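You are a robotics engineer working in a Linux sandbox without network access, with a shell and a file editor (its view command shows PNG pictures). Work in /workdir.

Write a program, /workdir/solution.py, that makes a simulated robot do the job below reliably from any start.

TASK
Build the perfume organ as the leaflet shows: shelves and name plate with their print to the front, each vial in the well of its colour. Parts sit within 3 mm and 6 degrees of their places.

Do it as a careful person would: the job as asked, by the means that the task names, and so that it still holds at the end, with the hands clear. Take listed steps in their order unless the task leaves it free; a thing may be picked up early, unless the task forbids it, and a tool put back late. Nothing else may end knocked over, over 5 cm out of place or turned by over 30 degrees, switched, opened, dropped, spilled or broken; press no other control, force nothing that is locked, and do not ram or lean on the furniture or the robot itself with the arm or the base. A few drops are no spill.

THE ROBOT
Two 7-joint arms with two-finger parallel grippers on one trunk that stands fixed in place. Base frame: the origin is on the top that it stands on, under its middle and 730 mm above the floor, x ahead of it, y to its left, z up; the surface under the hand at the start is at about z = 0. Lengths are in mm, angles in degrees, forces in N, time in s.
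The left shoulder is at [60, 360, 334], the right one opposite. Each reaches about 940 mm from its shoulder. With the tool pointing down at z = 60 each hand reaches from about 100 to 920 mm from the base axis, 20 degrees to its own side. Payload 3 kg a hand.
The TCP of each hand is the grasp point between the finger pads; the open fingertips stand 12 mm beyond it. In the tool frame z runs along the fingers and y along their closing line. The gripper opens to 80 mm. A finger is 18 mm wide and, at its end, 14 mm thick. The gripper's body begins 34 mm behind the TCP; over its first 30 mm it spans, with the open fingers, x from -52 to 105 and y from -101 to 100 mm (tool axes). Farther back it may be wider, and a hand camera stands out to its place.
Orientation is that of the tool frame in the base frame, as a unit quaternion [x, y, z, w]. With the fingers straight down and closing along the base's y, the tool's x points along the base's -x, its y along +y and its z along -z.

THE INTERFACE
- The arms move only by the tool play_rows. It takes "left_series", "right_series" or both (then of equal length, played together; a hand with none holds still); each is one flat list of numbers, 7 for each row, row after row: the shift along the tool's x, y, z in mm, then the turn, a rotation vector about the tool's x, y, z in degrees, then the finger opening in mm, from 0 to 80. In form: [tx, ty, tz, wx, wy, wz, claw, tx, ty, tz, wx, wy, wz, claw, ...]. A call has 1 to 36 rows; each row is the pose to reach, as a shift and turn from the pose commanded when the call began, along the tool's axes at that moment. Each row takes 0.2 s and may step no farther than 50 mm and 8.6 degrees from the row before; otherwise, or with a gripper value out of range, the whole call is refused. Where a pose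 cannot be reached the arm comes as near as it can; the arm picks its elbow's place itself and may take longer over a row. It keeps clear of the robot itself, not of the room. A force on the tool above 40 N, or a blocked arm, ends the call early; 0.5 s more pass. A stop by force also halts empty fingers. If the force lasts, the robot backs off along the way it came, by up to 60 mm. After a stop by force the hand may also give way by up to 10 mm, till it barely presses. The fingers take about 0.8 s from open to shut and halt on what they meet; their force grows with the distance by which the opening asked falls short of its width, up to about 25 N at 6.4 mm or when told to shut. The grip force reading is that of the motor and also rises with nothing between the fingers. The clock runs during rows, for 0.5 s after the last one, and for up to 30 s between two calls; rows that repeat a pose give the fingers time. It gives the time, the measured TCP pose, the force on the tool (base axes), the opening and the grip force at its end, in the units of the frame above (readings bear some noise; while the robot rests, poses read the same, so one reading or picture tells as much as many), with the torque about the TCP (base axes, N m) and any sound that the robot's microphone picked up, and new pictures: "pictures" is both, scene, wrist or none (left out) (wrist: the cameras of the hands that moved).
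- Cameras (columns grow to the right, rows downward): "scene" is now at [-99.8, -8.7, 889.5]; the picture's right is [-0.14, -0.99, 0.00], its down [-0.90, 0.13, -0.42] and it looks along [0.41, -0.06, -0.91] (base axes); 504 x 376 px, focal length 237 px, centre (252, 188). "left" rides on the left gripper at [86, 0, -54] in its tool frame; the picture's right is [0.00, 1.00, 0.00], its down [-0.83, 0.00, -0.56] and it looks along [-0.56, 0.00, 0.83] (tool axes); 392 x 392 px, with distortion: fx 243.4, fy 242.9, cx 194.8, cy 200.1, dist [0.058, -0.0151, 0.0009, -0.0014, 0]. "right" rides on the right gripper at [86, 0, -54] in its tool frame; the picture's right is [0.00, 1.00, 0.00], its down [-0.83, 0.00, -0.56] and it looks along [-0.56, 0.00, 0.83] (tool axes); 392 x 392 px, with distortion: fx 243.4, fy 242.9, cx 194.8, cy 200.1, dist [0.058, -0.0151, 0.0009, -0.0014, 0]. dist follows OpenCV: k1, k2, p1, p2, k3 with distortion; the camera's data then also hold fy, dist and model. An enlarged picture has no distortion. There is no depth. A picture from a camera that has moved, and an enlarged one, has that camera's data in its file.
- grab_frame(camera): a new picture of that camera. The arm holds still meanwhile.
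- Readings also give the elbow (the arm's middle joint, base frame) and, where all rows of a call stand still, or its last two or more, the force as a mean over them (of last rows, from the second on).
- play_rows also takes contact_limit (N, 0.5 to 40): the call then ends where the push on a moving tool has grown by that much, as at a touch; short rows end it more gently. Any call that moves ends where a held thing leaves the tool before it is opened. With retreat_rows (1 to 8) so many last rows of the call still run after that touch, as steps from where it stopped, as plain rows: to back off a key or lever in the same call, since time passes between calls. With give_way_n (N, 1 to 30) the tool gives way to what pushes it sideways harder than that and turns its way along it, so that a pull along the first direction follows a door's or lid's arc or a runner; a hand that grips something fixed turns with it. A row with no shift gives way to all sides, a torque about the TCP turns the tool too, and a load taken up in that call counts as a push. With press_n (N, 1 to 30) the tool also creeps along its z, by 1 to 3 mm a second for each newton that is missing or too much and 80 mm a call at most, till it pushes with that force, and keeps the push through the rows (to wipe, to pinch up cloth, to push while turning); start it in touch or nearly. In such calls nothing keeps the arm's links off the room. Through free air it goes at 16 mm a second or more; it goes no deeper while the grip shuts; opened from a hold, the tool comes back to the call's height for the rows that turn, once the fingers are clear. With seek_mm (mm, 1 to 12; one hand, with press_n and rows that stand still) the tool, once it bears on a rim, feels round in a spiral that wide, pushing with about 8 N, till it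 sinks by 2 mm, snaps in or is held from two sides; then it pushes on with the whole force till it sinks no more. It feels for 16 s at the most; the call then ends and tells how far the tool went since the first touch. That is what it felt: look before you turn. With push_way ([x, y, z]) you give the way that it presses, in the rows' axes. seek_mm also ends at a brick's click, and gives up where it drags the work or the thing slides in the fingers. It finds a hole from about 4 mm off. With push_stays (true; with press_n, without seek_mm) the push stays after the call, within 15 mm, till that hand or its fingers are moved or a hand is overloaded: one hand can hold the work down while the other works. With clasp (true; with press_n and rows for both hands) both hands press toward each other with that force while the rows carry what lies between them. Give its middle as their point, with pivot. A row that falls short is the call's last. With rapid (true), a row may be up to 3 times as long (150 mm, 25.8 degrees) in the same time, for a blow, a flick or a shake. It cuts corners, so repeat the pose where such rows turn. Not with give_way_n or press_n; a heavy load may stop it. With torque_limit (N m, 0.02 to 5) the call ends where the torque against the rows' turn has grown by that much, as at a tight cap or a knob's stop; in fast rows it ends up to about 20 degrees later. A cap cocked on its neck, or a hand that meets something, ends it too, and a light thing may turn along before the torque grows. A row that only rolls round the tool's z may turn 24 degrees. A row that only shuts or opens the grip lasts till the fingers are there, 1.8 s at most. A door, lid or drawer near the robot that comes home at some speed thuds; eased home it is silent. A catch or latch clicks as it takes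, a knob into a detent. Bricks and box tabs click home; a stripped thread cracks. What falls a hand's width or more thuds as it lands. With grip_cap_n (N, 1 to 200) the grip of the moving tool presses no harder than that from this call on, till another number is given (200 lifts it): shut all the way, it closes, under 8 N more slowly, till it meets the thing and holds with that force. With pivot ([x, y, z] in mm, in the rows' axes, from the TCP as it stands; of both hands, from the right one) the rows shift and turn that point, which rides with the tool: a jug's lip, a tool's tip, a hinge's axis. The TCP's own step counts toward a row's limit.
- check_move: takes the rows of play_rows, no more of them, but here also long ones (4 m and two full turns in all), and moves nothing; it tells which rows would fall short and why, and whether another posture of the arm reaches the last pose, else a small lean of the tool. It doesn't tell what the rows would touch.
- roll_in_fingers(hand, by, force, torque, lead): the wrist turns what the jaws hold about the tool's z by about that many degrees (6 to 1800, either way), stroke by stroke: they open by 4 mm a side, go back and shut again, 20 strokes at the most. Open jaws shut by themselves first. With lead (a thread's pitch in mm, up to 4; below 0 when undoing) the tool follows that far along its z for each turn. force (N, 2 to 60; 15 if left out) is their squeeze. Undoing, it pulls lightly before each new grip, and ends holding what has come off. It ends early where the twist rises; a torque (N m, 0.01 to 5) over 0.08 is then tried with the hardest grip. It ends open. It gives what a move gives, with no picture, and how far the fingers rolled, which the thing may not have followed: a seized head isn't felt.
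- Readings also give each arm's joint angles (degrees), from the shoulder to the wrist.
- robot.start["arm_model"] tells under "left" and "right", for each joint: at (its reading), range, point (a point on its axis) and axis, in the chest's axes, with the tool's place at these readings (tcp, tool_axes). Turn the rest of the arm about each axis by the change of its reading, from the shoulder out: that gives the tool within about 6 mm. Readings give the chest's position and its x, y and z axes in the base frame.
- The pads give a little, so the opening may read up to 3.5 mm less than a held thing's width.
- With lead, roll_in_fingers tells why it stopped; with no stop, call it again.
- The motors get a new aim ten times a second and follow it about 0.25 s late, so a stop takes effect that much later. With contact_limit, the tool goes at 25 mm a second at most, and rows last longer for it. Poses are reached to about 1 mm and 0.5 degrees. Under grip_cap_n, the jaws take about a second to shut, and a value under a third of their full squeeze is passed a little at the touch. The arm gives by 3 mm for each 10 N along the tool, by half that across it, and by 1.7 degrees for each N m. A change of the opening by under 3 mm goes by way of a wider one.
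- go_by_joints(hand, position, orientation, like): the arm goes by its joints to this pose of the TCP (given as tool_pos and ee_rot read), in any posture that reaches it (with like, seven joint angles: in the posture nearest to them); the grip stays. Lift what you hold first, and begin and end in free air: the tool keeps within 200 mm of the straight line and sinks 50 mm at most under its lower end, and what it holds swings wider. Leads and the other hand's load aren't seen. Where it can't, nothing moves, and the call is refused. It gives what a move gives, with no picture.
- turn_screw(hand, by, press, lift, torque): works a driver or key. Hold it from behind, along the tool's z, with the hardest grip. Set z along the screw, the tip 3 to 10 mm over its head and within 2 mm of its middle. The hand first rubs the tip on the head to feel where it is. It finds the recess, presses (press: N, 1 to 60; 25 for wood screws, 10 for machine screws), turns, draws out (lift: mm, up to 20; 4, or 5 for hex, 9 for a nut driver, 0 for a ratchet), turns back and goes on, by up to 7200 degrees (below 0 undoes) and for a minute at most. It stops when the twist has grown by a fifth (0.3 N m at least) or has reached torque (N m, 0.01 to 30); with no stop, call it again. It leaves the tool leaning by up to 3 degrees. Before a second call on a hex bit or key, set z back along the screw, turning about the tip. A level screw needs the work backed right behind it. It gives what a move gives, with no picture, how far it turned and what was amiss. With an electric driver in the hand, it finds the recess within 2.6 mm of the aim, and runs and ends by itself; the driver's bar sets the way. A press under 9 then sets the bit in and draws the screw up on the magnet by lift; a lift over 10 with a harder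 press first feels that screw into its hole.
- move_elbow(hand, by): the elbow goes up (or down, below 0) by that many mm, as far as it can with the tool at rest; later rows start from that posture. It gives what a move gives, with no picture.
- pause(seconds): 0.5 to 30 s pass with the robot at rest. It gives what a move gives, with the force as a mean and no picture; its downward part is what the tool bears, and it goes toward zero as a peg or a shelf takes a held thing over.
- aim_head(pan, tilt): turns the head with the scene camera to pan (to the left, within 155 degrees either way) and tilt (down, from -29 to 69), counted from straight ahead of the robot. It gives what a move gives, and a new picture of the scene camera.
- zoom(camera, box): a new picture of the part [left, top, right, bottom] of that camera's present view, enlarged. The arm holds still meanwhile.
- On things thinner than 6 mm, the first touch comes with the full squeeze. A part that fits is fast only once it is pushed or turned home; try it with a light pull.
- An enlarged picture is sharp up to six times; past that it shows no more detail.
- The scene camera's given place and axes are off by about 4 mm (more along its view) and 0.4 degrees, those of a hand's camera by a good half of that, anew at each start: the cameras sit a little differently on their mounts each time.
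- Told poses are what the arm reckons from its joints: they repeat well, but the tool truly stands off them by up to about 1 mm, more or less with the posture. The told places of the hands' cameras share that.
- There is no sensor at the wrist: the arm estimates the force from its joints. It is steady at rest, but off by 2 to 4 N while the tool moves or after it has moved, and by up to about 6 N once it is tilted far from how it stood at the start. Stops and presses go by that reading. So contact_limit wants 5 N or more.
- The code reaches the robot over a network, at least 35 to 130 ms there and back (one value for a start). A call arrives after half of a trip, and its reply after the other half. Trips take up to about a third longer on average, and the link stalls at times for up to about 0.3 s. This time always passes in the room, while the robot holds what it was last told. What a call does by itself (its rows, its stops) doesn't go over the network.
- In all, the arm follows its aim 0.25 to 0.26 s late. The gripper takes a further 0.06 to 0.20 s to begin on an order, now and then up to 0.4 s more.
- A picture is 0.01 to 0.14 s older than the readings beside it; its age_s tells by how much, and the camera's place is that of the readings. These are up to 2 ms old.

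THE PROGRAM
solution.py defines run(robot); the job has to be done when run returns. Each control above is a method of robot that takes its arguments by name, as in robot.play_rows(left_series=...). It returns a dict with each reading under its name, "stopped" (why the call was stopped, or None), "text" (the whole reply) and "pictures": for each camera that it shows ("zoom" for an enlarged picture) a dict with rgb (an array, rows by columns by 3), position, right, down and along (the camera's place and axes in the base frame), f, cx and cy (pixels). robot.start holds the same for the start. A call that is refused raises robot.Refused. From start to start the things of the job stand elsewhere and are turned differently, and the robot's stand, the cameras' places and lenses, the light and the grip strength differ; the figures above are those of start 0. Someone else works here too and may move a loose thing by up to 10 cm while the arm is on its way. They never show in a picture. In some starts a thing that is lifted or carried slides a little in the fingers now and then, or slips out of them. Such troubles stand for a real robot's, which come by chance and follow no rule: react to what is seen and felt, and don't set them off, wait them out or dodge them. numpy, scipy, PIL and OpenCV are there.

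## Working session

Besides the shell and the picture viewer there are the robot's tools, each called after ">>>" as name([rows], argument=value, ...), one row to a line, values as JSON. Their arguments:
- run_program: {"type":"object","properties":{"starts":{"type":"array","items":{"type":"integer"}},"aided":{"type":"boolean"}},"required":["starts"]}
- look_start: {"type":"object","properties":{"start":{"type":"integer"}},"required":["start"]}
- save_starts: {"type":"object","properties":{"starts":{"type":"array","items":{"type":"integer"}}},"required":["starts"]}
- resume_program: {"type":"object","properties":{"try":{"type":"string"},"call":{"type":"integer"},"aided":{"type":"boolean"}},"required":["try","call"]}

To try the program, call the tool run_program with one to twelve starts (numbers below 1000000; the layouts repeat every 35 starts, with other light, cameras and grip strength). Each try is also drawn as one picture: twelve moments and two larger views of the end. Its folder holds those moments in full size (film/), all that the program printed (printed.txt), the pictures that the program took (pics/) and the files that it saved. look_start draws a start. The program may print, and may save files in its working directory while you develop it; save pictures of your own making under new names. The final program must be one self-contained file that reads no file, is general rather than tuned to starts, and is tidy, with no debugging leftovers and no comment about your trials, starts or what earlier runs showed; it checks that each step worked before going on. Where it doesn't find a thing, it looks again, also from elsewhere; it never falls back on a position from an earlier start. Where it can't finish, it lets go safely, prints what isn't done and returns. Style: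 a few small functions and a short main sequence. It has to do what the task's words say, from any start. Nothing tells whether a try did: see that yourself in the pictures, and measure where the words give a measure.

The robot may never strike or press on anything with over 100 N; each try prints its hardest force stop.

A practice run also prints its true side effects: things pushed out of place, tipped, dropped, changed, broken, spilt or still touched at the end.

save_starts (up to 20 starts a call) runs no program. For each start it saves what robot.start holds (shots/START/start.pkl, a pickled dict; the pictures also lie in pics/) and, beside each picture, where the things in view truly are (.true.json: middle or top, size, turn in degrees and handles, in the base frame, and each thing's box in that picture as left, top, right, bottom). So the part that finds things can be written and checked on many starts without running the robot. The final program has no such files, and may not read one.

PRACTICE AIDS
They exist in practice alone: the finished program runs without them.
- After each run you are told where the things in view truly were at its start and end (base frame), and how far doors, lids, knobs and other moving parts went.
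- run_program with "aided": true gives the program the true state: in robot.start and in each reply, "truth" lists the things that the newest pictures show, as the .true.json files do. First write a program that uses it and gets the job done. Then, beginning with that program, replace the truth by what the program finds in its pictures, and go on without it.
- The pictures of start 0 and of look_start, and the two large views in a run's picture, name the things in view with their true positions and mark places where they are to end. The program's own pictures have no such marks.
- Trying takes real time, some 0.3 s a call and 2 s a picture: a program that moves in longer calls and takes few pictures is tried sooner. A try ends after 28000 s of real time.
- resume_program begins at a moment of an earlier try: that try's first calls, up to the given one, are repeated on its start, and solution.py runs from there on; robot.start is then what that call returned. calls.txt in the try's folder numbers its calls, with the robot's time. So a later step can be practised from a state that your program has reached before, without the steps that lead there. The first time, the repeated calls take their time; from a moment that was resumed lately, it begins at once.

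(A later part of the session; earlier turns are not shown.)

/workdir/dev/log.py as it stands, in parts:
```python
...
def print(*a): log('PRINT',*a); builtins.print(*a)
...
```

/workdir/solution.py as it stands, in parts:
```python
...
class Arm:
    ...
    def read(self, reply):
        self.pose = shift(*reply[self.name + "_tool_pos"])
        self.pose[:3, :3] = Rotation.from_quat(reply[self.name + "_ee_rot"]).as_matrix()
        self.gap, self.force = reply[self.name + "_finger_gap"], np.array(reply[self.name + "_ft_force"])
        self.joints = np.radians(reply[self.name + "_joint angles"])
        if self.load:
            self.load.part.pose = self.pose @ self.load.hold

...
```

>>> run_program(starts=[70,73,77,80,84,87,91,94,98,101])

```text
start 70: the program ran to its end; ended at 1006 s after 817 calls; force stops 0; side effects: none; picture: runs/050_start70/film.png
truly, at the start (base frame, mm): organ base middle [382.0, -19.0, 8.0], turned -92.0 degrees; stepped side middle [353.0, -359.0, 52.0], turned -95.0 degrees; stepped side middle [349.0, -405.0, 52.0], turned -95.0 degrees; green organ shelf middle [184.0, 194.0, 8.0], turned -91.0 degrees; black essence vial middle [433.0, -262.0, 43.0], turned -95.0 degrees; red essence vial middle [294.0, -195.0, 43.0], turned -95.0 degrees; blue essence vial middle [357.0, -311.0, 43.0], turned -95.0 degrees; pink organ shelf middle [377.0, 257.0, 20.0], turned -82.0 degrees; pink essence vial middle [438.0, -207.0, 43.0], turned -95.0 degrees; purple essence vial middle [285.0, -305.0, 43.0], turned -95.0 degrees; white essence vial middle [361.0, -256.0, 43.0], turned -95.0 degrees; cream organ shelf middle [276.0, 278.0, 20.0], turned -90.0 degrees; yellow essence vial middle [366.0, -201.0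, 43.0], turned -95.0 degrees; orange essence vial middle [428.0, -317.0, 43.0], turned -95.0 degrees; green essence vial middle [290.0, -250.0, 43.0], turned -95.0 degrees; name plate middle [486.0, 280.0, 21.0], turned -90.0 degrees
truly, at the end (base frame, mm): organ base middle [382.0, -19.0, 8.0], turned -92.0 degrees; stepped side middle [396.0, -115.0, 54.0], turned -92.0 degrees; stepped side middle [401.0, 75.0, 54.0], turned -92.0 degrees; green organ shelf middle [354.0, -19.0, 40.0], turned -91.0 degrees; black essence vial middle [356.0, 37.0, 72.0], turned -91.0 degrees; red essence vial middle [355.0, -18.0, 72.0], turned -91.0 degrees; blue essence vial middle [353.0, -75.0, 72.0], turned -84.0 degrees; pink organ shelf middle [398.0, -20.0, 68.0], turned -92.0 degrees; pink essence vial middle [400.0, 36.0, 100.0], turned -92.0 degrees; purple essence vial middle [398.0, -20.0, 100.0], turned -91.0 degrees; white essence vial middle [397.0, -76.0, 100.0], turned -92.0 degrees; cream organ shelf middle [443.0, -21.0, 96.0], turned -92.0 degrees; yellow essence vial middle [445.0, 36.0, 128.0], turned -91.0 degrees; orange essence vial middle [443.0, -21.0, 128.0], turned -91.0 degrees; green essence vial middle [441.0, -77.0, 128.0], turned -91.0 degrees; name plate middle [311.0, -17.0, 24.0], turned -92.0 degrees
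no hand can move the left side as things stand
not done: []

start 73: the program ran to its end; ended at 879 s after 727 calls; force stops 0; side effects: none; picture: runs/050_start73/film.png
truly, at the start (base frame, mm): organ base middle [339.0, -41.0, 8.0], turned 1.0 degrees; stepped side middle [355.0, -355.0, 52.0], turned -92.0 degrees; stepped side middle [353.0, -401.0, 52.0], turned -92.0 degrees; green organ shelf middle [348.0, 265.0, 20.0], turned -90.0 degrees; black essence vial middle [431.0, -256.0, 43.0], turned -92.0 degrees; red essence vial middle [290.0, -195.0, 43.0], turned -92.0 degrees; blue essence vial middle [357.0, -307.0, 43.0], turned -92.0 degrees; pink organ shelf middle [418.0, 265.0, 20.0], turned -90.0 degrees; pink essence vial middle [433.0, -201.0, 43.0], turned -92.0 degrees; purple essence vial middle [285.0, -304.0, 43.0], turned -92.0 degrees; white essence vial middle [359.0, -253.0, 43.0], turned -92.0 degrees; cream organ shelf middle [214.0, 185.0, 16.0], turned -68.0 degrees; yellow essence vial middle [362.0, -198.0, 43.0], turned -92.0 degrees; orange essence vial middle [429.0, -311.0, 43.0], turned -92.0 degrees; green essence vial middle [287.0, -249.0, 43.0], turned -92.0 degrees; name plate middle [488.0, 265.0, 21.0], turned -90.0 degrees
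truly, at the end (base frame, mm): organ base middle [339.0, -41.0, 8.0], turned 1.0 degrees; stepped side middle [433.0, -24.0, 54.0], turned 1.0 degrees; stepped side middle [244.0, -27.0, 54.0], turned 1.0 degrees; green organ shelf middle [339.0, -69.0, 40.0], turned 1.0 degrees; black essence vial middle [283.0, -70.0, 72.0], turned 1.0 degrees; red essence vial middle [339.0, -69.0, 72.0], turned 1.0 degrees; blue essence vial middle [395.0, -69.0, 72.0], turned 1.0 degrees; pink organ shelf middle [339.0, -26.0, 68.0], turned 1.0 degrees; pink essence vial middle [283.0, -27.0, 100.0], turned 1.0 degrees; purple essence vial middle [339.0, -27.0, 100.0], turned 1.0 degrees; white essence vial middle [395.0, -26.0, 100.0], turned 2.0 degrees; cream organ shelf middle [338.0, 18.0, 96.0], turned 1.0 degrees; yellow essence vial middle [282.0, 17.0, 128.0], turned 2.0 degrees; orange essence vial middle [338.0, 18.0, 128.0], turned 1.0 degrees; green essence vial middle [393.0, 19.0, 128.0], turned 1.0 degrees; name plate middle [339.0, -113.0, 24.0], turned 1.0 degrees
not done: []

start 77: the program ran to its end; ended at 1297 s after 538 calls; force stops 0; side effects: none; picture: runs/050_start77/film.png
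truly, at the start (base frame, mm): organ base middle [321.0, -7.0, 8.0], turned 83.0 degrees; stepped side middle [373.0, -337.0, 52.0], turned -90.0 degrees; stepped side middle [373.0, -383.0, 52.0], turned -90.0 degrees; green organ shelf middle [351.0, 341.0, 20.0], turned -93.0 degrees; black essence vial middle [445.0, -234.0, 43.0], turned -90.0 degrees; red essence vial middle [301.0, -179.0, 43.0], turned -90.0 degrees; blue essence vial middle [373.0, -289.0, 43.0], turned -90.0 degrees; pink organ shelf middle [417.0, 267.0, 20.0], turned -91.0 degrees; pink essence vial middle [445.0, -179.0, 43.0], turned -90.0 degrees; purple essence vial middle [301.0, -289.0, 43.0], turned -90.0 degrees; white essence vial middle [373.0, -234.0, 43.0], turned -90.0 degrees; cream organ shelf middle [224.0, 281.0, 16.0], turned -81.0 degrees; yellow essence vial middle [373.0, -179.0, 43.0], turned -90.0 degrees; orange essence vial middle [445.0, -289.0, 43.0], turned -90.0 degrees; green essence vial middle [301.0, -234.0, 43.0], turned -90.0 degrees; name plate middle [487.0, 265.0, 21.0], turned -91.0 degrees
truly, at the end (base frame, mm): organ base middle [257.0, -31.0, 8.0], turned 109.0 degrees; stepped side middle [213.0, 50.0, 54.0], turned 109.0 degrees; stepped side middle [273.0, -126.0, 54.0], turned 109.0 degrees; green organ shelf middle [351.0, 341.0, 20.0], turned -93.0 degrees; black essence vial middle [445.0, -235.0, 43.0], turned -90.0 degrees; red essence vial middle [300.0, -181.0, 43.0], turned -90.0 degrees; blue essence vial middle [373.0, -290.0, 43.0], turned -90.0 degrees; pink organ shelf middle [417.0, 267.0, 20.0], turned -91.0 degrees; pink essence vial middle [444.0, -180.0, 43.0], turned -90.0 degrees; purple essence vial middle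 [301.0, -291.0, 43.0], turned -90.0 degrees; white essence vial middle [373.0, -235.0, 43.0], turned -90.0 degrees; cream organ shelf middle [184.0, 112.0, 59.0], turned 100.0 degrees; yellow essence vial middle [372.0, -180.0, 43.0], turned -90.0 degrees; orange essence vial middle [445.0, -290.0, 43.0], turned -90.0 degrees; green essence vial middle [301.0, -236.0, 43.0], turned -90.0 degrees; name plate middle [487.0, 265.0, 21.0], turned -91.0 degrees
the cream shelf is not where it was
the right side does not sit right
the right side is not where it was
the right side is not where it was
the fingers missed the right side
the right side is not where it was
the right side is not where it was
the right side is not where it was
not done: ['right side', 'cream shelf', 'rose shelf', 'teal shelf', 'yellow vial', 'orange vial', 'green vial', 'pink vial', 'purple vial', 'white vial', 'black vial', 'red vial', 'blue vial', 'name plate']

start 80: the program ran to its end; ended at 912 s after 761 calls; force stops 0; side effects: none; picture: runs/050_start80/film.png
truly, at the start (base frame, mm): organ base middle [388.0, 6.0, 8.0], turned -83.0 degrees; stepped side middle [368.0, -369.0, 52.0], turned -88.0 degrees; stepped side middle [370.0, -415.0, 52.0], turned -88.0 degrees; green organ shelf middle [333.0, 299.0, 20.0], turned -100.0 degrees; black essence vial middle [436.0, -264.0, 43.0], turned -88.0 degrees; red essence vial middle [291.0, -214.0, 43.0], turned -88.0 degrees; blue essence vial middle [366.0, -321.0, 43.0], turned -88.0 degrees; pink organ shelf middle [430.0, 318.0, 20.0], turned 81.0 degrees; pink essence vial middle [434.0, -209.0, 43.0], turned -88.0 degrees; purple essence vial middle [294.0, -324.0, 43.0], turned -88.0 degrees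; white essence vial middle [364.0, -266.0, 43.0], turned -88.0 degrees; cream organ shelf middle [209.0, 373.0, 17.0], turned 118.0 degrees; yellow essence vial middle [363.0, -211.0, 43.0], turned -88.0 degrees; orange essence vial middle [438.0, -319.0, 43.0], turned -88.0 degrees; green essence vial middle [293.0, -269.0, 43.0], turned -88.0 degrees; name plate middle [471.0, 275.0, 21.0], turned -100.0 degrees
truly, at the end (base frame, mm): organ base middle [388.0, 6.0, 8.0], turned -83.0 degrees; stepped side middle [392.0, 102.0, 54.0], turned -83.0 degrees; green organ shelf middle [360.0, 3.0, 40.0], turned -83.0 degrees; black essence vial middle [353.0, 59.0, 72.0], turned -83.0 degrees; red essence vial middle [360.0, 3.0, 72.0], turned -82.0 degrees; blue essence vial middle [367.0, -52.0, 72.0], turned -82.0 degrees; pink organ shelf middle [403.0, 8.0, 68.0], turned -83.0 degrees; pink essence vial middle [397.0, 64.0, 100.0], turned -83.0 degrees; purple essence vial middle [403.0, 8.0, 100.0], turned -83.0 degrees; white essence vial middle [410.0, -47.0, 100.0], turned -83.0 degrees; cream organ shelf middle [448.0, 13.0, 96.0], turned -83.0 degrees; yellow essence vial middle [442.0, 69.0, 128.0], turned -83.0 degrees; orange essence vial middle [448.0, 13.0, 128.0], turned -83.0 degrees; green essence vial middle [454.0, -43.0, 128.0], turned -83.0 degrees; name plate middle [317.0, -2.0, 24.0], turned -83.0 degrees
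not done: []

start 84: the program ran to its end; ended at 913 s after 774 calls; force stops 0; side effects: none; picture: runs/050_start84/film.png
truly, at the start (base frame, mm): organ base middle [398.0, 3.0, 8.0], turned -87.0 degrees; stepped side middle [370.0, -354.0, 52.0], turned -90.0 degrees; stepped side middle [370.0, -400.0, 52.0], turned -90.0 degrees; green organ shelf middle [235.0, 344.0, 19.0], turned -148.0 degrees; black essence vial middle [442.0, -252.0, 43.0], turned -90.0 degrees; red essence vial middle [298.0, -196.0, 43.0], turned -90.0 degrees; blue essence vial middle [370.0, -306.0, 43.0], turned -90.0 degrees; pink organ shelf middle [448.0, 352.0, 20.0], turned -91.0 degrees; pink essence vial middle [442.0, -197.0, 43.0], turned -90.0 degrees; purple essence vial middle [298.0, -306.0, 43.0], turned -90.0 degrees; white essence vial middle [370.0, -251.0, 43.0], turned -90.0 degrees; cream organ shelf middle [185.0, 92.0, 15.0], turned -124.0 degrees; yellow essence vial middle [370.0, -196.0, 43.0], turned -90.0 degrees; orange essence vial middle [442.0, -307.0, 43.0], turned -90.0 degrees; green essence vial middle [298.0, -251.0, 43.0], turned -90.0 degrees; name plate middle [488.0, 265.0, 21.0], turned -90.0 degrees
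truly, at the end (base frame, mm): organ base middle [398.0, 3.0, 8.0], turned -87.0 degrees; stepped side middle [419.0, -91.0, 54.0], turned -87.0 degrees; stepped side middle [409.0, 99.0, 54.0], turned -87.0 degrees; green organ shelf middle [370.0, 1.0, 40.0], turned -87.0 degrees; black essence vial middle [368.0, 57.0, 72.0], turned -87.0 degrees; red essence vial middle [370.0, 2.0, 72.0], turned -87.0 degrees; blue essence vial middle [374.0, -55.0, 72.0], turned -87.0 degrees; pink organ shelf middle [414.0, 4.0, 68.0], turned -87.0 degrees; pink essence vial middle [412.0, 60.0, 100.0], turned -87.0 degrees; purple essence vial middle [414.0, 4.0, 100.0], turned -87.0 degrees; white essence vial middle [417.0, -52.0, 100.0], turned -87.0 degrees; cream organ shelf middle [459.0, 7.0, 96.0], turned -87.0 degrees; yellow essence vial middle [456.0, 63.0, 128.0], turned -86.0 degrees; orange essence vial middle [459.0, 7.0, 128.0], turned -87.0 degrees; green essence vial middle [462.0, -49.0, 128.0], turned -87.0 degrees; name plate middle [326.0, 0.0, 24.0], turned -87.0 degrees
not done: []

start 87: the program ran to its end; ended at 1009 s after 756 calls; force stops 0; side effects: none; picture: runs/050_start87/film.png
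truly, at the start (base frame, mm): organ base middle [301.0, -27.0, 8.0], turned 80.0 degrees; stepped side middle [375.0, -365.0, 52.0], turned -85.0 degrees; stepped side middle [379.0, -411.0, 52.0], turned -85.0 degrees; green organ shelf middle [348.0, 265.0, 20.0], turned -90.0 degrees; black essence vial middle [438.0, -256.0, 43.0], turned -85.0 degrees; red essence vial middle [290.0, -213.0, 43.0], turned -85.0 degrees; blue essence vial middle [371.0, -317.0, 43.0], turned -85.0 degrees; pink organ shelf middle [418.0, 265.0, 20.0], turned -90.0 degrees; pink essence vial middle [434.0, -201.0, 43.0], turned -85.0 degrees; purple essence vial middle [299.0, -323.0, 43.0], turned -85.0 degrees; white essence vial middle [367.0, -262.0, 43.0], turned -85.0 degrees; cream organ shelf middle [273.0, 299.0, 20.0], turned 82.0 degrees; yellow essence vial middle [362.0, -207.0, 43.0], turned -85.0 degrees; orange essence vial middle [443.0, -311.0, 43.0], turned -85.0 degrees; green essence vial middle [295.0, -268.0, 43.0], turned -85.0 degrees; name plate middle [488.0, 265.0, 21.0], turned -90.0 degrees
truly, at the end (base frame, mm): organ base middle [301.0, -27.0, 8.0], turned 80.0 degrees; stepped side middle [300.0, 69.0, 54.0], turned 80.0 degrees; stepped side middle [269.0, -118.0, 54.0], turned 80.0 degrees; green organ shelf middle [328.0, -32.0, 40.0], turned 80.0 degrees; black essence vial middle [319.0, -87.0, 72.0], turned 81.0 degrees; red essence vial middle [328.0, -32.0, 72.0], turned 81.0 degrees; blue essence vial middle [338.0, 23.0, 72.0], turned 81.0 degrees; pink organ shelf middle [284.0, -24.0, 68.0], turned 80.0 degrees; pink essence vial middle [275.0, -80.0, 100.0], turned 81.0 degrees; purple essence vial middle [284.0, -24.0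, 100.0], turned 81.0 degrees; white essence vial middle [293.0, 31.0, 100.0], turned 81.0 degrees; cream organ shelf middle [241.0, -17.0, 96.0], turned 80.0 degrees; yellow essence vial middle [231.0, -72.0, 128.0], turned 80.0 degrees; orange essence vial middle [241.0, -17.0, 128.0], turned 81.0 degrees; green essence vial middle [251.0, 38.0, 128.0], turned 81.0 degrees; name plate middle [371.0, -39.0, 24.0], turned 81.0 degrees
not done: []

start 91: the program ran to its end; ended at 876 s after 761 calls; force stops 0; side effects: none; picture: runs/050_start91/film.png
truly, at the start (base frame, mm): organ base middle [395.0, -1.0, 8.0], turned -93.0 degrees; stepped side middle [374.0, -368.0, 52.0], turned -95.0 degrees; stepped side middle [370.0, -414.0, 52.0], turned -95.0 degrees; green organ shelf middle [188.0, 142.0, 8.0], turned 90.0 degrees; black essence vial middle [455.0, -272.0, 43.0], turned -95.0 degrees; red essence vial middle [317.0, -204.0, 43.0], turned -95.0 degrees; blue essence vial middle [379.0, -320.0, 43.0], turned -95.0 degrees; pink organ shelf middle [408.0, 317.0, 20.0], turned -92.0 degrees; pink essence vial middle [460.0, -217.0, 43.0], turned -95.0 degrees; purple essence vial middle [307.0, -314.0, 43.0], turned -95.0 degrees; white essence vial middle [384.0, -266.0, 43.0], turned -95.0 degrees; cream organ shelf middle [240.0, 351.0, 19.0], turned 162.0 degrees; yellow essence vial middle [389.0, -211.0, 43.0], turned -95.0 degrees; orange essence vial middle [450.0, -327.0, 43.0], turned -95.0 degrees; green essence vial middle [312.0, -259.0, 43.0], turned -95.0 degrees; name plate middle [491.0, 272.0, 21.0], turned -90.0 degrees
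truly, at the end (base frame, mm): organ base middle [395.0, 0.0, 8.0], turned -93.0 degrees; stepped side middle [407.0, -96.0, 54.0], turned -93.0 degrees; stepped side middle [416.0, 94.0, 54.0], turned -93.0 degrees; green organ shelf middle [367.0, 1.0, 40.0], turned -93.0 degrees; black essence vial middle [371.0, 57.0, 72.0], turned -92.0 degrees; red essence vial middle [368.0, 1.0, 72.0], turned -92.0 degrees; blue essence vial middle [365.0, -54.0, 72.0], turned -93.0 degrees; pink organ shelf middle [411.0, -1.0, 68.0], turned -93.0 degrees; pink essence vial middle [413.0, 56.0, 100.0], turned -92.0 degrees; purple essence vial middle [410.0, -1.0, 100.0], turned -92.0 degrees; white essence vial middle [409.0, -57.0, 100.0], turned -92.0 degrees; cream organ shelf middle [455.0, -3.0, 96.0], turned -93.0 degrees; yellow essence vial middle [457.0, 53.0, 128.0], turned -92.0 degrees; orange essence vial middle [456.0, -3.0, 128.0], turned -92.0 degrees; green essence vial middle [452.0, -59.0, 128.0], turned -92.0 degrees; name plate middle [323.0, 3.0, 24.0], turned -93.0 degrees
not done: []

start 94: the program ran to its end; ended at 1092 s after 910 calls; force stops 0; side effects: none; picture: runs/050_start94/film.png
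truly, at the start (base frame, mm): organ base middle [308.0, -5.0, 8.0], turned 178.0 degrees; stepped side middle [263.0, -350.0, 52.0], turned -114.0 degrees; stepped side middle [244.0, -392.0, 52.0], turned -114.0 degrees; green organ shelf middle [298.0, 265.0, 20.0], turned -90.0 degrees; black essence vial middle [370.0, -286.0, 43.0], turned -114.0 degrees; red essence vial middle [261.0, -177.0, 43.0], turned -114.0 degrees; blue essence vial middle [282.0, -307.0, 43.0], turned -114.0 degrees; pink organ shelf middle [132.0, 76.0, 8.0], turned -84.0 degrees; pink essence vial middle [393.0, -236.0, 43.0], turned -114.0 degrees; purple essence vial middle [216.0, -277.0, 43.0], turned -114.0 degrees; white essence vial middle [305.0, -256.0, 43.0], turned -114.0 degrees; cream organ shelf middle [213.0, 349.0, 20.0], turned 76.0 degrees; yellow essence vial middle [327.0, -206.0, 43.0], turned -114.0 degrees; orange essence vial middle [348.0, -336.0, 43.0], turned -114.0 degrees; green essence vial middle [239.0, -227.0, 43.0], turned -114.0 degrees; name plate middle [438.0, 265.0, 21.0], turned -90.0 degrees
truly, at the end (base frame, mm): organ base middle [308.0, -5.0, 8.0], turned 178.0 degrees; stepped side middle [402.0, -25.0, 54.0], turned 178.0 degrees; stepped side middle [212.0, -18.0, 54.0], turned 178.0 degrees; green organ shelf middle [310.0, 23.0, 40.0], turned 178.0 degrees; black essence vial middle [365.0, 20.0, 72.0], turned 178.0 degrees; red essence vial middle [310.0, 22.0, 72.0], turned 178.0 degrees; blue essence vial middle [254.0, 25.0, 72.0], turned 178.0 degrees; pink organ shelf middle [308.0, -21.0, 68.0], turned 178.0 degrees; pink essence vial middle [364.0, -24.0, 100.0], turned 178.0 degrees; purple essence vial middle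 [308.0, -22.0, 100.0], turned 178.0 degrees; white essence vial middle [252.0, -20.0, 100.0], turned 178.0 degrees; cream organ shelf middle [306.0, -66.0, 96.0], turned 178.0 degrees; yellow essence vial middle [362.0, -68.0, 128.0], turned 178.0 degrees; orange essence vial middle [306.0, -66.0, 128.0], turned 179.0 degrees; green essence vial middle [250.0, -64.0, 128.0], turned 178.0 degrees; name plate middle [311.0, 66.0, 24.0], turned 178.0 degrees
the rose shelf is not where it was
not done: []

start 98: the program ran to its end; ended at 1133 s after 885 calls; force stops 0; side effects: none; picture: runs/050_start98/film.png
truly, at the start (base frame, mm): organ base middle [314.0, -27.0, 8.0], turned -171.0 degrees; stepped side middle [359.0, -371.0, 52.0], turned -88.0 degrees; stepped side middle [361.0, -417.0, 52.0], turned -88.0 degrees; green organ shelf middle [221.0, 159.0, 18.0], turned -8.0 degrees; black essence vial middle [428.0, -266.0, 43.0], turned -88.0 degrees; red essence vial middle [282.0, -216.0, 43.0], turned -88.0 degrees; blue essence vial middle [358.0, -323.0, 43.0], turned -88.0 degrees; pink organ shelf middle [418.0, 265.0, 20.0], turned -90.0 degrees; pink essence vial middle [426.0, -211.0, 43.0], turned -88.0 degrees; purple essence vial middle [286.0, -326.0, 43.0], turned -88.0 degrees; white essence vial middle [356.0, -268.0, 43.0], turned -88.0 degrees; cream organ shelf middle [226.0, 329.0, 16.0], turned 79.0 degrees; yellow essence vial middle [354.0, -214.0, 43.0], turned -88.0 degrees; orange essence vial middle [430.0, -321.0, 43.0], turned -88.0 degrees; green essence vial middle [284.0, -271.0, 43.0], turned -88.0 degrees; name plate middle [488.0, 265.0, 21.0], turned -90.0 degrees
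truly, at the end (base frame, mm): organ base middle [314.0, -27.0, 8.0], turned -171.0 degrees; stepped side middle [223.0, -58.0, 54.0], turned -171.0 degrees; stepped side middle [411.0, -28.0, 54.0], turned -171.0 degrees; green organ shelf middle [311.0, 0.0, 40.0], turned -171.0 degrees; black essence vial middle [366.0, 9.0, 72.0], turned -170.0 degrees; red essence vial middle [310.0, 0.0, 72.0], turned -166.0 degrees; blue essence vial middle [256.0, -9.0, 72.0], turned -171.0 degrees; pink organ shelf middle [317.0, -43.0, 68.0], turned -171.0 degrees; pink essence vial middle [373.0, -36.0, 100.0], turned -171.0 degrees; purple essence vial middle [317.0, -43.0, 100.0], turned -165.0 degrees; white essence vial middle [261.0, -51.0, 100.0], turned -171.0 degrees; cream organ shelf middle [324.0, -86.0, 96.0], turned -171.0 degrees; yellow essence vial middle [380.0, -78.0, 128.0], turned -171.0 degrees; orange essence vial middle [324.0, -86.0, 128.0], turned -171.0 degrees; green essence vial middle [269.0, -94.0, 128.0], turned -171.0 degrees; name plate middle [304.0, 44.0, 24.0], turned -171.0 degrees
stopped in row 7 (right hand): the held thing left the tool; the commanded pose is now the measured one
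the left arm falls short
the red vial has slipped
not done: []

start 101: the program ran to its end; ended at 927 s after 822 calls; force stops 0; side effects: none; picture: runs/050_start101/film.png
truly, at the start (base frame, mm): organ base middle [382.0, -7.0, 8.0], turned -91.0 degrees; stepped side middle [327.0, -361.0, 52.0], turned -104.0 degrees; stepped side middle [316.0, -406.0, 52.0], turned -104.0 degrees; green organ shelf middle [409.0, 256.0, 20.0], turned 103.0 degrees; black essence vial middle [422.0, -278.0, 43.0], turned -104.0 degrees; red essence vial middle [295.0, -191.0, 43.0], turned -104.0 degrees; blue essence vial middle [339.0, -315.0, 43.0], turned -104.0 degrees; pink organ shelf middle [197.0, 216.0, 8.0], turned 89.0 degrees; pink essence vial middle [435.0, -225.0, 43.0], turned -104.0 degrees; purple essence vial middle [269.0, -297.0, 43.0], turned -104.0 degrees; white essence vial middle [352.0, -261.0, 43.0], turned -104.0 degrees; cream organ shelf middle [296.0, 265.0, 20.0], turned 93.0 degrees; yellow essence vial middle [365.0, -208.0, 43.0], turned -104.0 degrees; orange essence vial middle [408.0, -332.0, 43.0], turned -104.0 degrees; green essence vial middle [282.0, -244.0, 43.0], turned -104.0 degrees; name plate middle [488.0, 265.0, 21.0], turned -90.0 degrees
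truly, at the end (base frame, mm): organ base middle [383.0, -7.0, 8.0], turned -91.0 degrees; stepped side middle [400.0, 88.0, 54.0], turned -91.0 degrees; stepped side middle [397.0, -102.0, 54.0], turned -91.0 degrees; green organ shelf middle [355.0, -7.0, 40.0], turned -91.0 degrees; black essence vial middle [357.0, 49.0, 72.0], turned -91.0 degrees; red essence vial middle [356.0, -7.0, 72.0], turned -92.0 degrees; blue essence vial middle [355.0, -63.0, 72.0], turned -97.0 degrees; pink organ shelf middle [399.0, -8.0, 68.0], turned -91.0 degrees; pink essence vial middle [400.0, 49.0, 100.0], turned -91.0 degrees; purple essence vial middle [399.0, -8.0, 100.0], turned -96.0 degrees; white essence vial middle [399.0, -64.0, 100.0], turned -91.0 degrees; cream organ shelf middle [443.0, -8.0, 96.0], turned -91.0 degrees; yellow essence vial middle [444.0, 48.0, 128.0], turned -91.0 degrees; orange essence vial middle [443.0, -8.0, 128.0], turned -91.0 degrees; green essence vial middle [441.0, -63.0, 128.0], turned -91.0 degrees; name plate middle [311.0, -5.0, 24.0], turned -91.0 degrees
not done: []
```

View /workdir/runs/050_start77/film.png

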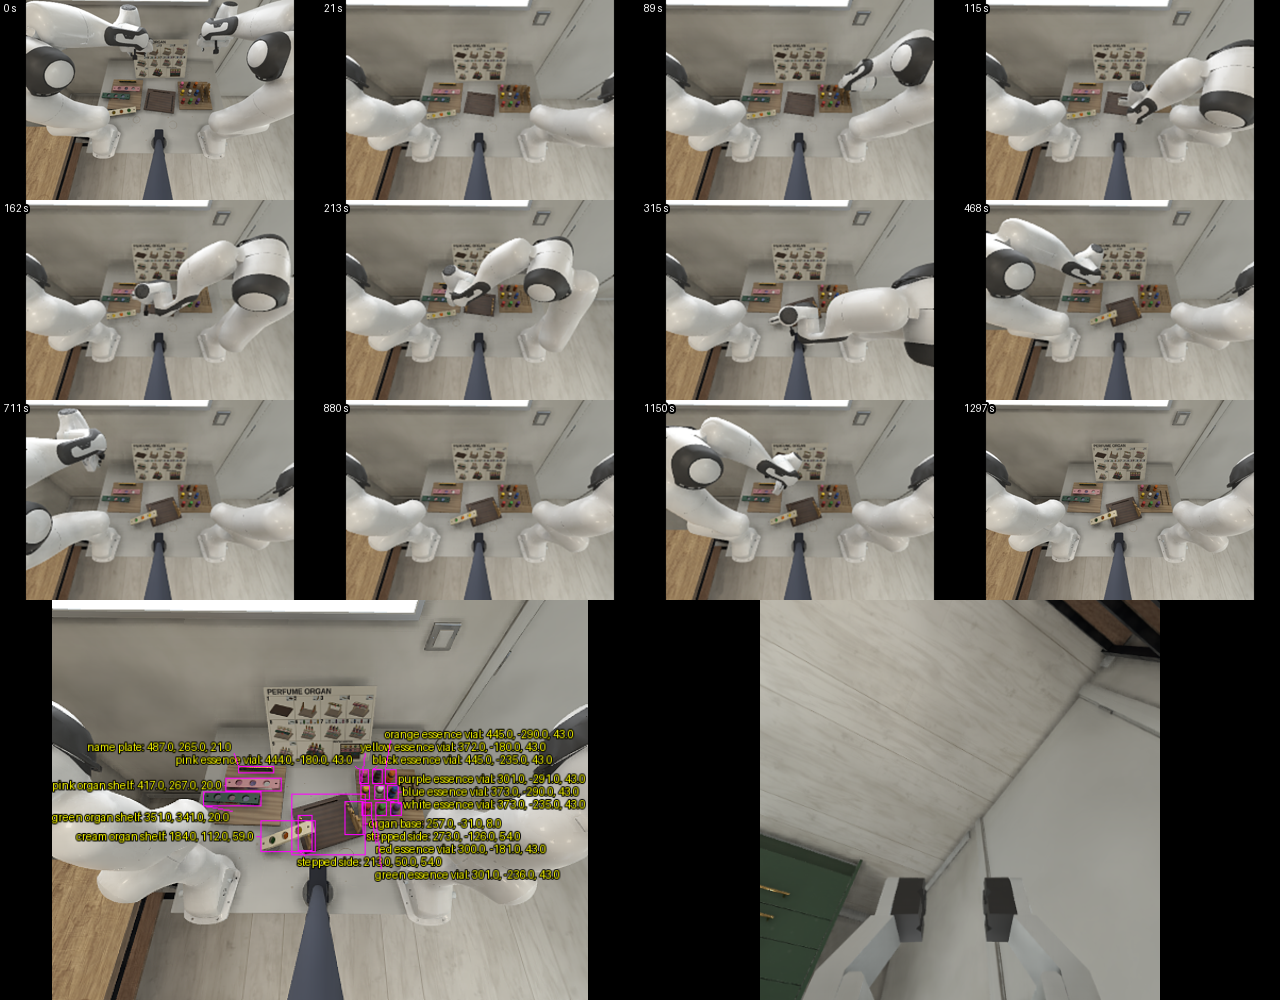

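```bash
cd /workdir && wc -l solution.py && python -c "import ast;ast.parse(open('solution.py').read());print('ok')" && for d in runs/050_*; do echo "== $d"; cat $d/printed.txt | head -30; done
```

```text
1557 solution.py
ok
== runs/050_start101
not done: []
== runs/050_start70
no hand can move the left side as things stand
not done: []
== runs/050_start73
not done: []
== runs/050_start77
the cream shelf is not where it was
the right side does not sit right
the right side is not where it was
the right side is not where it was
the fingers missed the right side
the right side is not where it was
the right side is not where it was
the right side is not where it was
not done: ['right side', 'cream shelf', 'rose shelf', 'teal shelf', 'yellow vial', 'orange vial', 'green vial', 'pink vial', 'purple vial', 'white vial', 'black vial', 'red vial', 'blue vial', 'name plate']
== runs/050_start80
not done: []
== runs/050_start84
not done: []
== runs/050_start87
not done: []
== runs/050_start91
not done: []
== runs/050_start94
the rose shelf is not where it was
not done: []
== runs/050_start98
stopped in row 7 (right hand): the held thing left the tool; the commanded pose is now the measured one
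the left arm falls short
the red vial has slipped
not done: []
```

```bash
cd /workdir/runs/050_start77 && ls film; ls pics | grep png | head -80 | tr '\n' ' '; echo; cut -c1-170 calls.txt | awk 'NR<=110'
```

```text
00_0s.png
01_21s.png
02_89s.png
03_115s.png
04_162s.png
05_213s.png
06_315s.png
07_468s.png
08_711s.png
09_880s.png
10_1150s.png
11_1297s.png
000_left.png 000_right.png 000_scene.png 001_scene.png 007_zoom.png 009_zoom.png 015_zoom.png 017_zoom.png 018_zoom.png 019_zoom.png 020_zoom.png 022_zoom.png 027_zoom.png 031_zoom.png 036_zoom.png 037_zoom.png 038_zoom.png 039_zoom.png 048_zoom.png 053_zoom.png 059_zoom.png 071_zoom.png 073_zoom.png 077_zoom.png 079_zoom.png 092_zoom.png 097_zoom.png 105_zoom.png 109_zoom.png 116_zoom.png 127_zoom.png 129_zoom.png 132_zoom.png 134_zoom.png 147_zoom.png 151_zoom.png 156_zoom.png 157_zoom.png 158_zoom.png 159_zoom.png 168_zoom.png 172_zoom.png 178_zoom.png 189_zoom.png 200_zoom.png 204_zoom.png 210_zoom.png 211_zoom.png 212_zoom.png 213_zoom.png 219_zoom.png 224_zoom.png 226_zoom.png 230_zoom.png 231_zoom.png 232_zoom.png 233_zoom.png 238_zoom.png 240_zoom.png 242_zoom.png 244_zoom.png 252_zoom.png 254_zoom.png 256_zoom.png 258_zoom.png 263_zoom.png 264_zoom.png 265_zoom.png 266_zoom.png 267_zoom.png 268_zoom.png 269_zoom.png 270_zoom.png 277_zoom.png 281_zoom.png 285_zoom.png 286_zoom.png 287_zoom.png 288_zoom.png 293_zoom.png 
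1 1.1 s aim_head
2 1.3 s check_move
3 6.7 s play_rows
4 7.9 s play_rows
5 9.0 s pause
6 9.1 s zoom
7 10.2 s pause
8 10.3 s zoom
9 11.3 s check_move
10 16.1 s play_rows
11 17.3 s play_rows
12 18.4 s pause
13 18.5 s zoom
14 19.6 s pause
15 19.7 s zoom
16 20.7 s zoom
17 21.0 s zoom
18 21.1 s zoom
19 21.2 s zoom
20 26.1 s check_move
21 32.1 s play_rows
22 33.2 s pause
23 33.3 s zoom
24 33.4 s check_move
25 34.6 s play_rows
26 35.7 s pause
27 35.8 s zoom
28 36.1 s check_move
29 42.5 s play_rows
30 43.9 s move_elbow
31 44.0 s zoom
32 44.1 s zoom
33 44.2 s zoom
34 44.3 s zoom
35 71.6 s check_move
36 72.2 s check_move
37 72.4 s check_move
38 77.2 s play_rows
39 80.2 s play_rows
40 81.3 s pause
41 81.4 s zoom
42 81.5 s check_move
43 82.8 s play_rows
44 83.8 s pause
45 83.9 s zoom
46 84.5 s check_move
47 84.8 s check_move
48 84.9 s check_move
49 86.1 s play_rows
50 87.2 s pause
51 87.3 s zoom
52 89.0 s play_rows
53 91.0 s play_rows
54 92.5 s play_rows
55 94.5 s play_rows
56 94.7 s check_move
57 100.2 s play_rows
58 102.2 s play_rows
59 103.3 s pause
60 103.4 s zoom
61 104.6 s pause
62 104.7 s zoom
63 107.8 s play_rows
64 108.9 s pause
65 109.0 s zoom
66 110.2 s pause
67 110.3 s zoom
68 112.5 s play_rows
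69 115.3 s play_rows
70 116.8 s play_rows
71 119.4 s play_rows
72 121.3 s play_rows
73 122.5 s play_rows
74 124.3 s play_rows
75 125.2 s check_move
76 126.6 s play_rows
77 127.7 s pause
78 127.8 s zoom
79 127.9 s check_move
80 128.9 s play_rows
81 130.0 s pause
82 130.1 s zoom
83 131.1 s check_move
84 131.6 s check_move
85 131.8 s check_move
86 136.9 s play_rows
87 138.8 s play_rows
88 139.9 s pause
89 140.0 s zoom
90 140.1 s check_move
91 141.3 s play_rows
92 142.4 s pause
93 142.5 s zoom
94 143.0 s check_move
95 143.3 s check_move
96 143.4 s check_move
97 144.8 s play_rows
98 145.9 s pause
99 146.0 s zoom
100 147.7 s play_rows
101 149.7 s play_rows
102 151.1 s play_rows
103 153.2 s play_rows
104 153.5 s check_move
105 159.1 s play_rows
106 161.1 s play_rows
107 162.3 s pause
108 162.5 s zoom
109 163.7 s pause
110 163.8 s zoom
```

View /workdir/runs/050_start98/film.png

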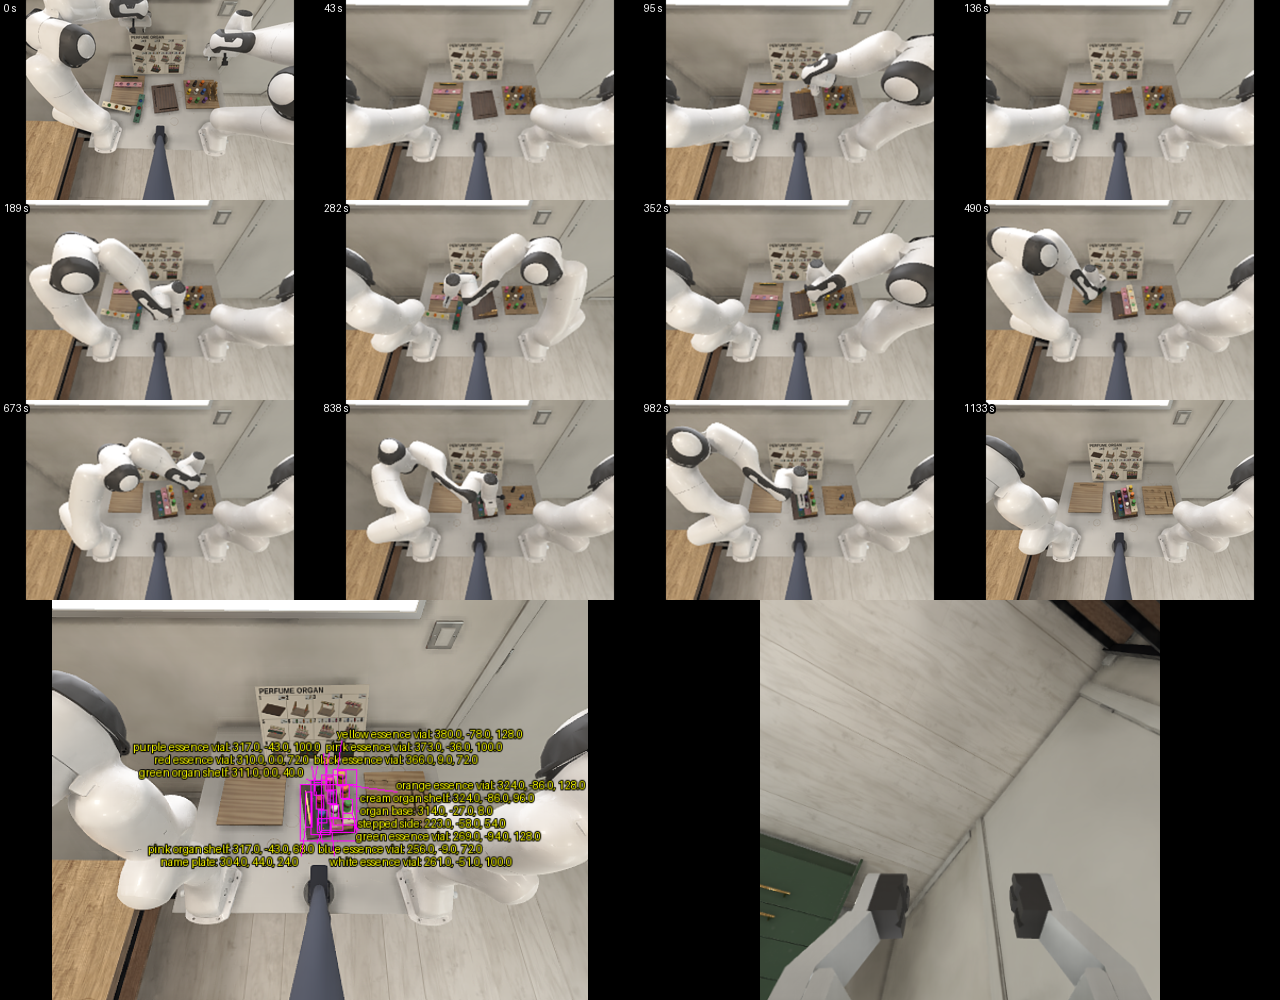

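```bash
cd /workdir/runs/050_start77 && python -c "
from PIL import Image, ImageDraw
ims=[]
for n in ['film/03_115s.png','film/04_162s.png','film/05_213s.png','film/06_315s.png']:
    im=Image.open(n).convert('RGB').crop((130,130,370,310)).resize((480,360),Image.LANCZOS); ImageDraw.Draw(im).text((4,4),n,fill='yellow'); ims.append(im)
for k in ['116','127','129','132','134','147','151','156']:
    im=Image.open(f'pics/{k}_zoom.png').convert('RGB'); im.thumbnail((480,360)); ImageDraw.Draw(im).text((4,4),k,fill='yellow'); ims.append(im)
M=Image.new('RGB',(1920,1080))
for i,im in enumerate(ims): M.paste(im,((i%4)*480,(i//4)*360))
M.save('/workdir/dev/m77.png')
"; awk 'NR>110 && NR<=175' calls.txt | tr '\n' ';'
```

```text
111 166.9 s play_rows;112 168.0 s pause;113 168.1 s zoom;114 169.3 s pause;115 169.4 s zoom;116 171.5 s play_rows;117 174.1 s play_rows;118 175.5 s play_rows;119 178.3 s play_rows;120 180.8 s play_rows;121 181.9 s play_rows;122 183.7 s play_rows;123 183.8 s check_move;124 185.3 s play_rows;125 186.4 s pause;126 186.5 s zoom;127 186.6 s check_move;128 187.8 s play_rows;129 188.9 s pause;130 189.0 s zoom;131 189.8 s check_move;132 197.7 s play_rows;133 199.2 s move_elbow;134 199.3 s zoom;135 199.4 s zoom;136 199.5 s zoom;137 199.6 s zoom;138 202.3 s check_move;139 202.9 s check_move;140 203.2 s check_move;141 208.0 s play_rows;142 212.8 s play_rows;143 214.4 s play_rows;144 215.5 s pause;145 215.6 s zoom;146 215.7 s check_move;147 216.9 s play_rows;148 218.1 s pause;149 218.2 s zoom;150 218.8 s check_move;151 219.2 s check_move;152 219.3 s check_move;153 220.6 s play_rows;154 221.7 s pause;155 221.8 s zoom;156 223.4 s play_rows;157 225.4 s play_rows;158 227.1 s play_rows;159 229.2 s play_rows;160 229.4 s check_move;161 235.1 s play_rows;162 237.1 s play_rows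;163 238.1 s pause;164 238.3 s zoom;165 240.1 s play_rows;166 241.3 s play_rows;167 243.3 s play_rows;168 245.1 s play_rows;169 246.0 s check_move;170 246.1 s check_move;171 246.3 s check_move;172 249.7 s play_rows;173 250.8 s pause;174 250.9 s zoom;175 251.0 s check_move;
```

View /workdir/dev/m77.png

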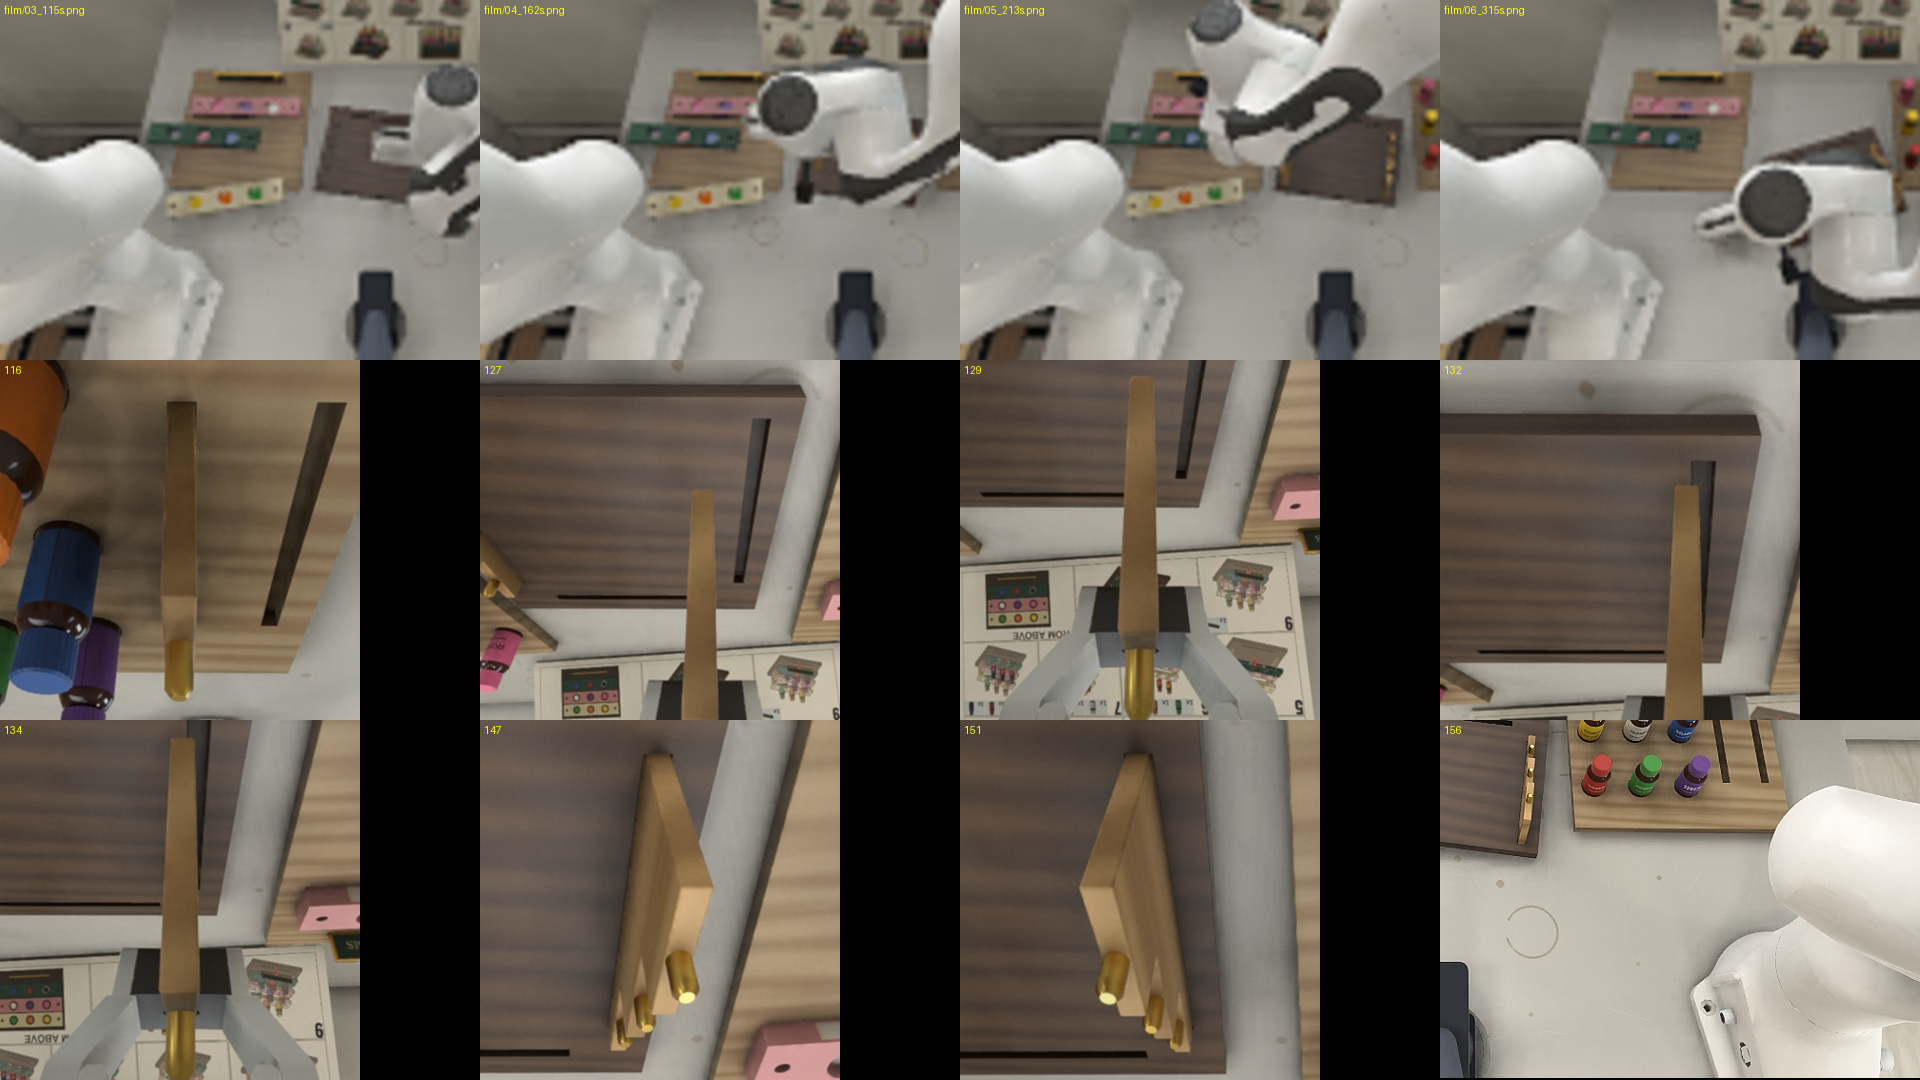

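```bash
cd /workdir/runs/050_start77 && python -c "
from PIL import Image, ImageDraw
ims=[]
for k in ['168','172','178','189','200','204','210','211','212','213','219','224','226','230','231','232','233','238','240','242','244','252','254','256']:
    im=Image.open(f'pics/{k}_zoom.png').convert('RGB'); im.thumbnail((320,300)); ImageDraw.Draw(im).text((4,4),k,fill='yellow'); ims.append(im)
M=Image.new('RGB',(1920,1200))
for i,im in enumerate(ims): M.paste(im,((i%6)*320,(i//6)*300))
M.save('/workdir/dev/m77b.png')
"
```

```text
(no output)
```

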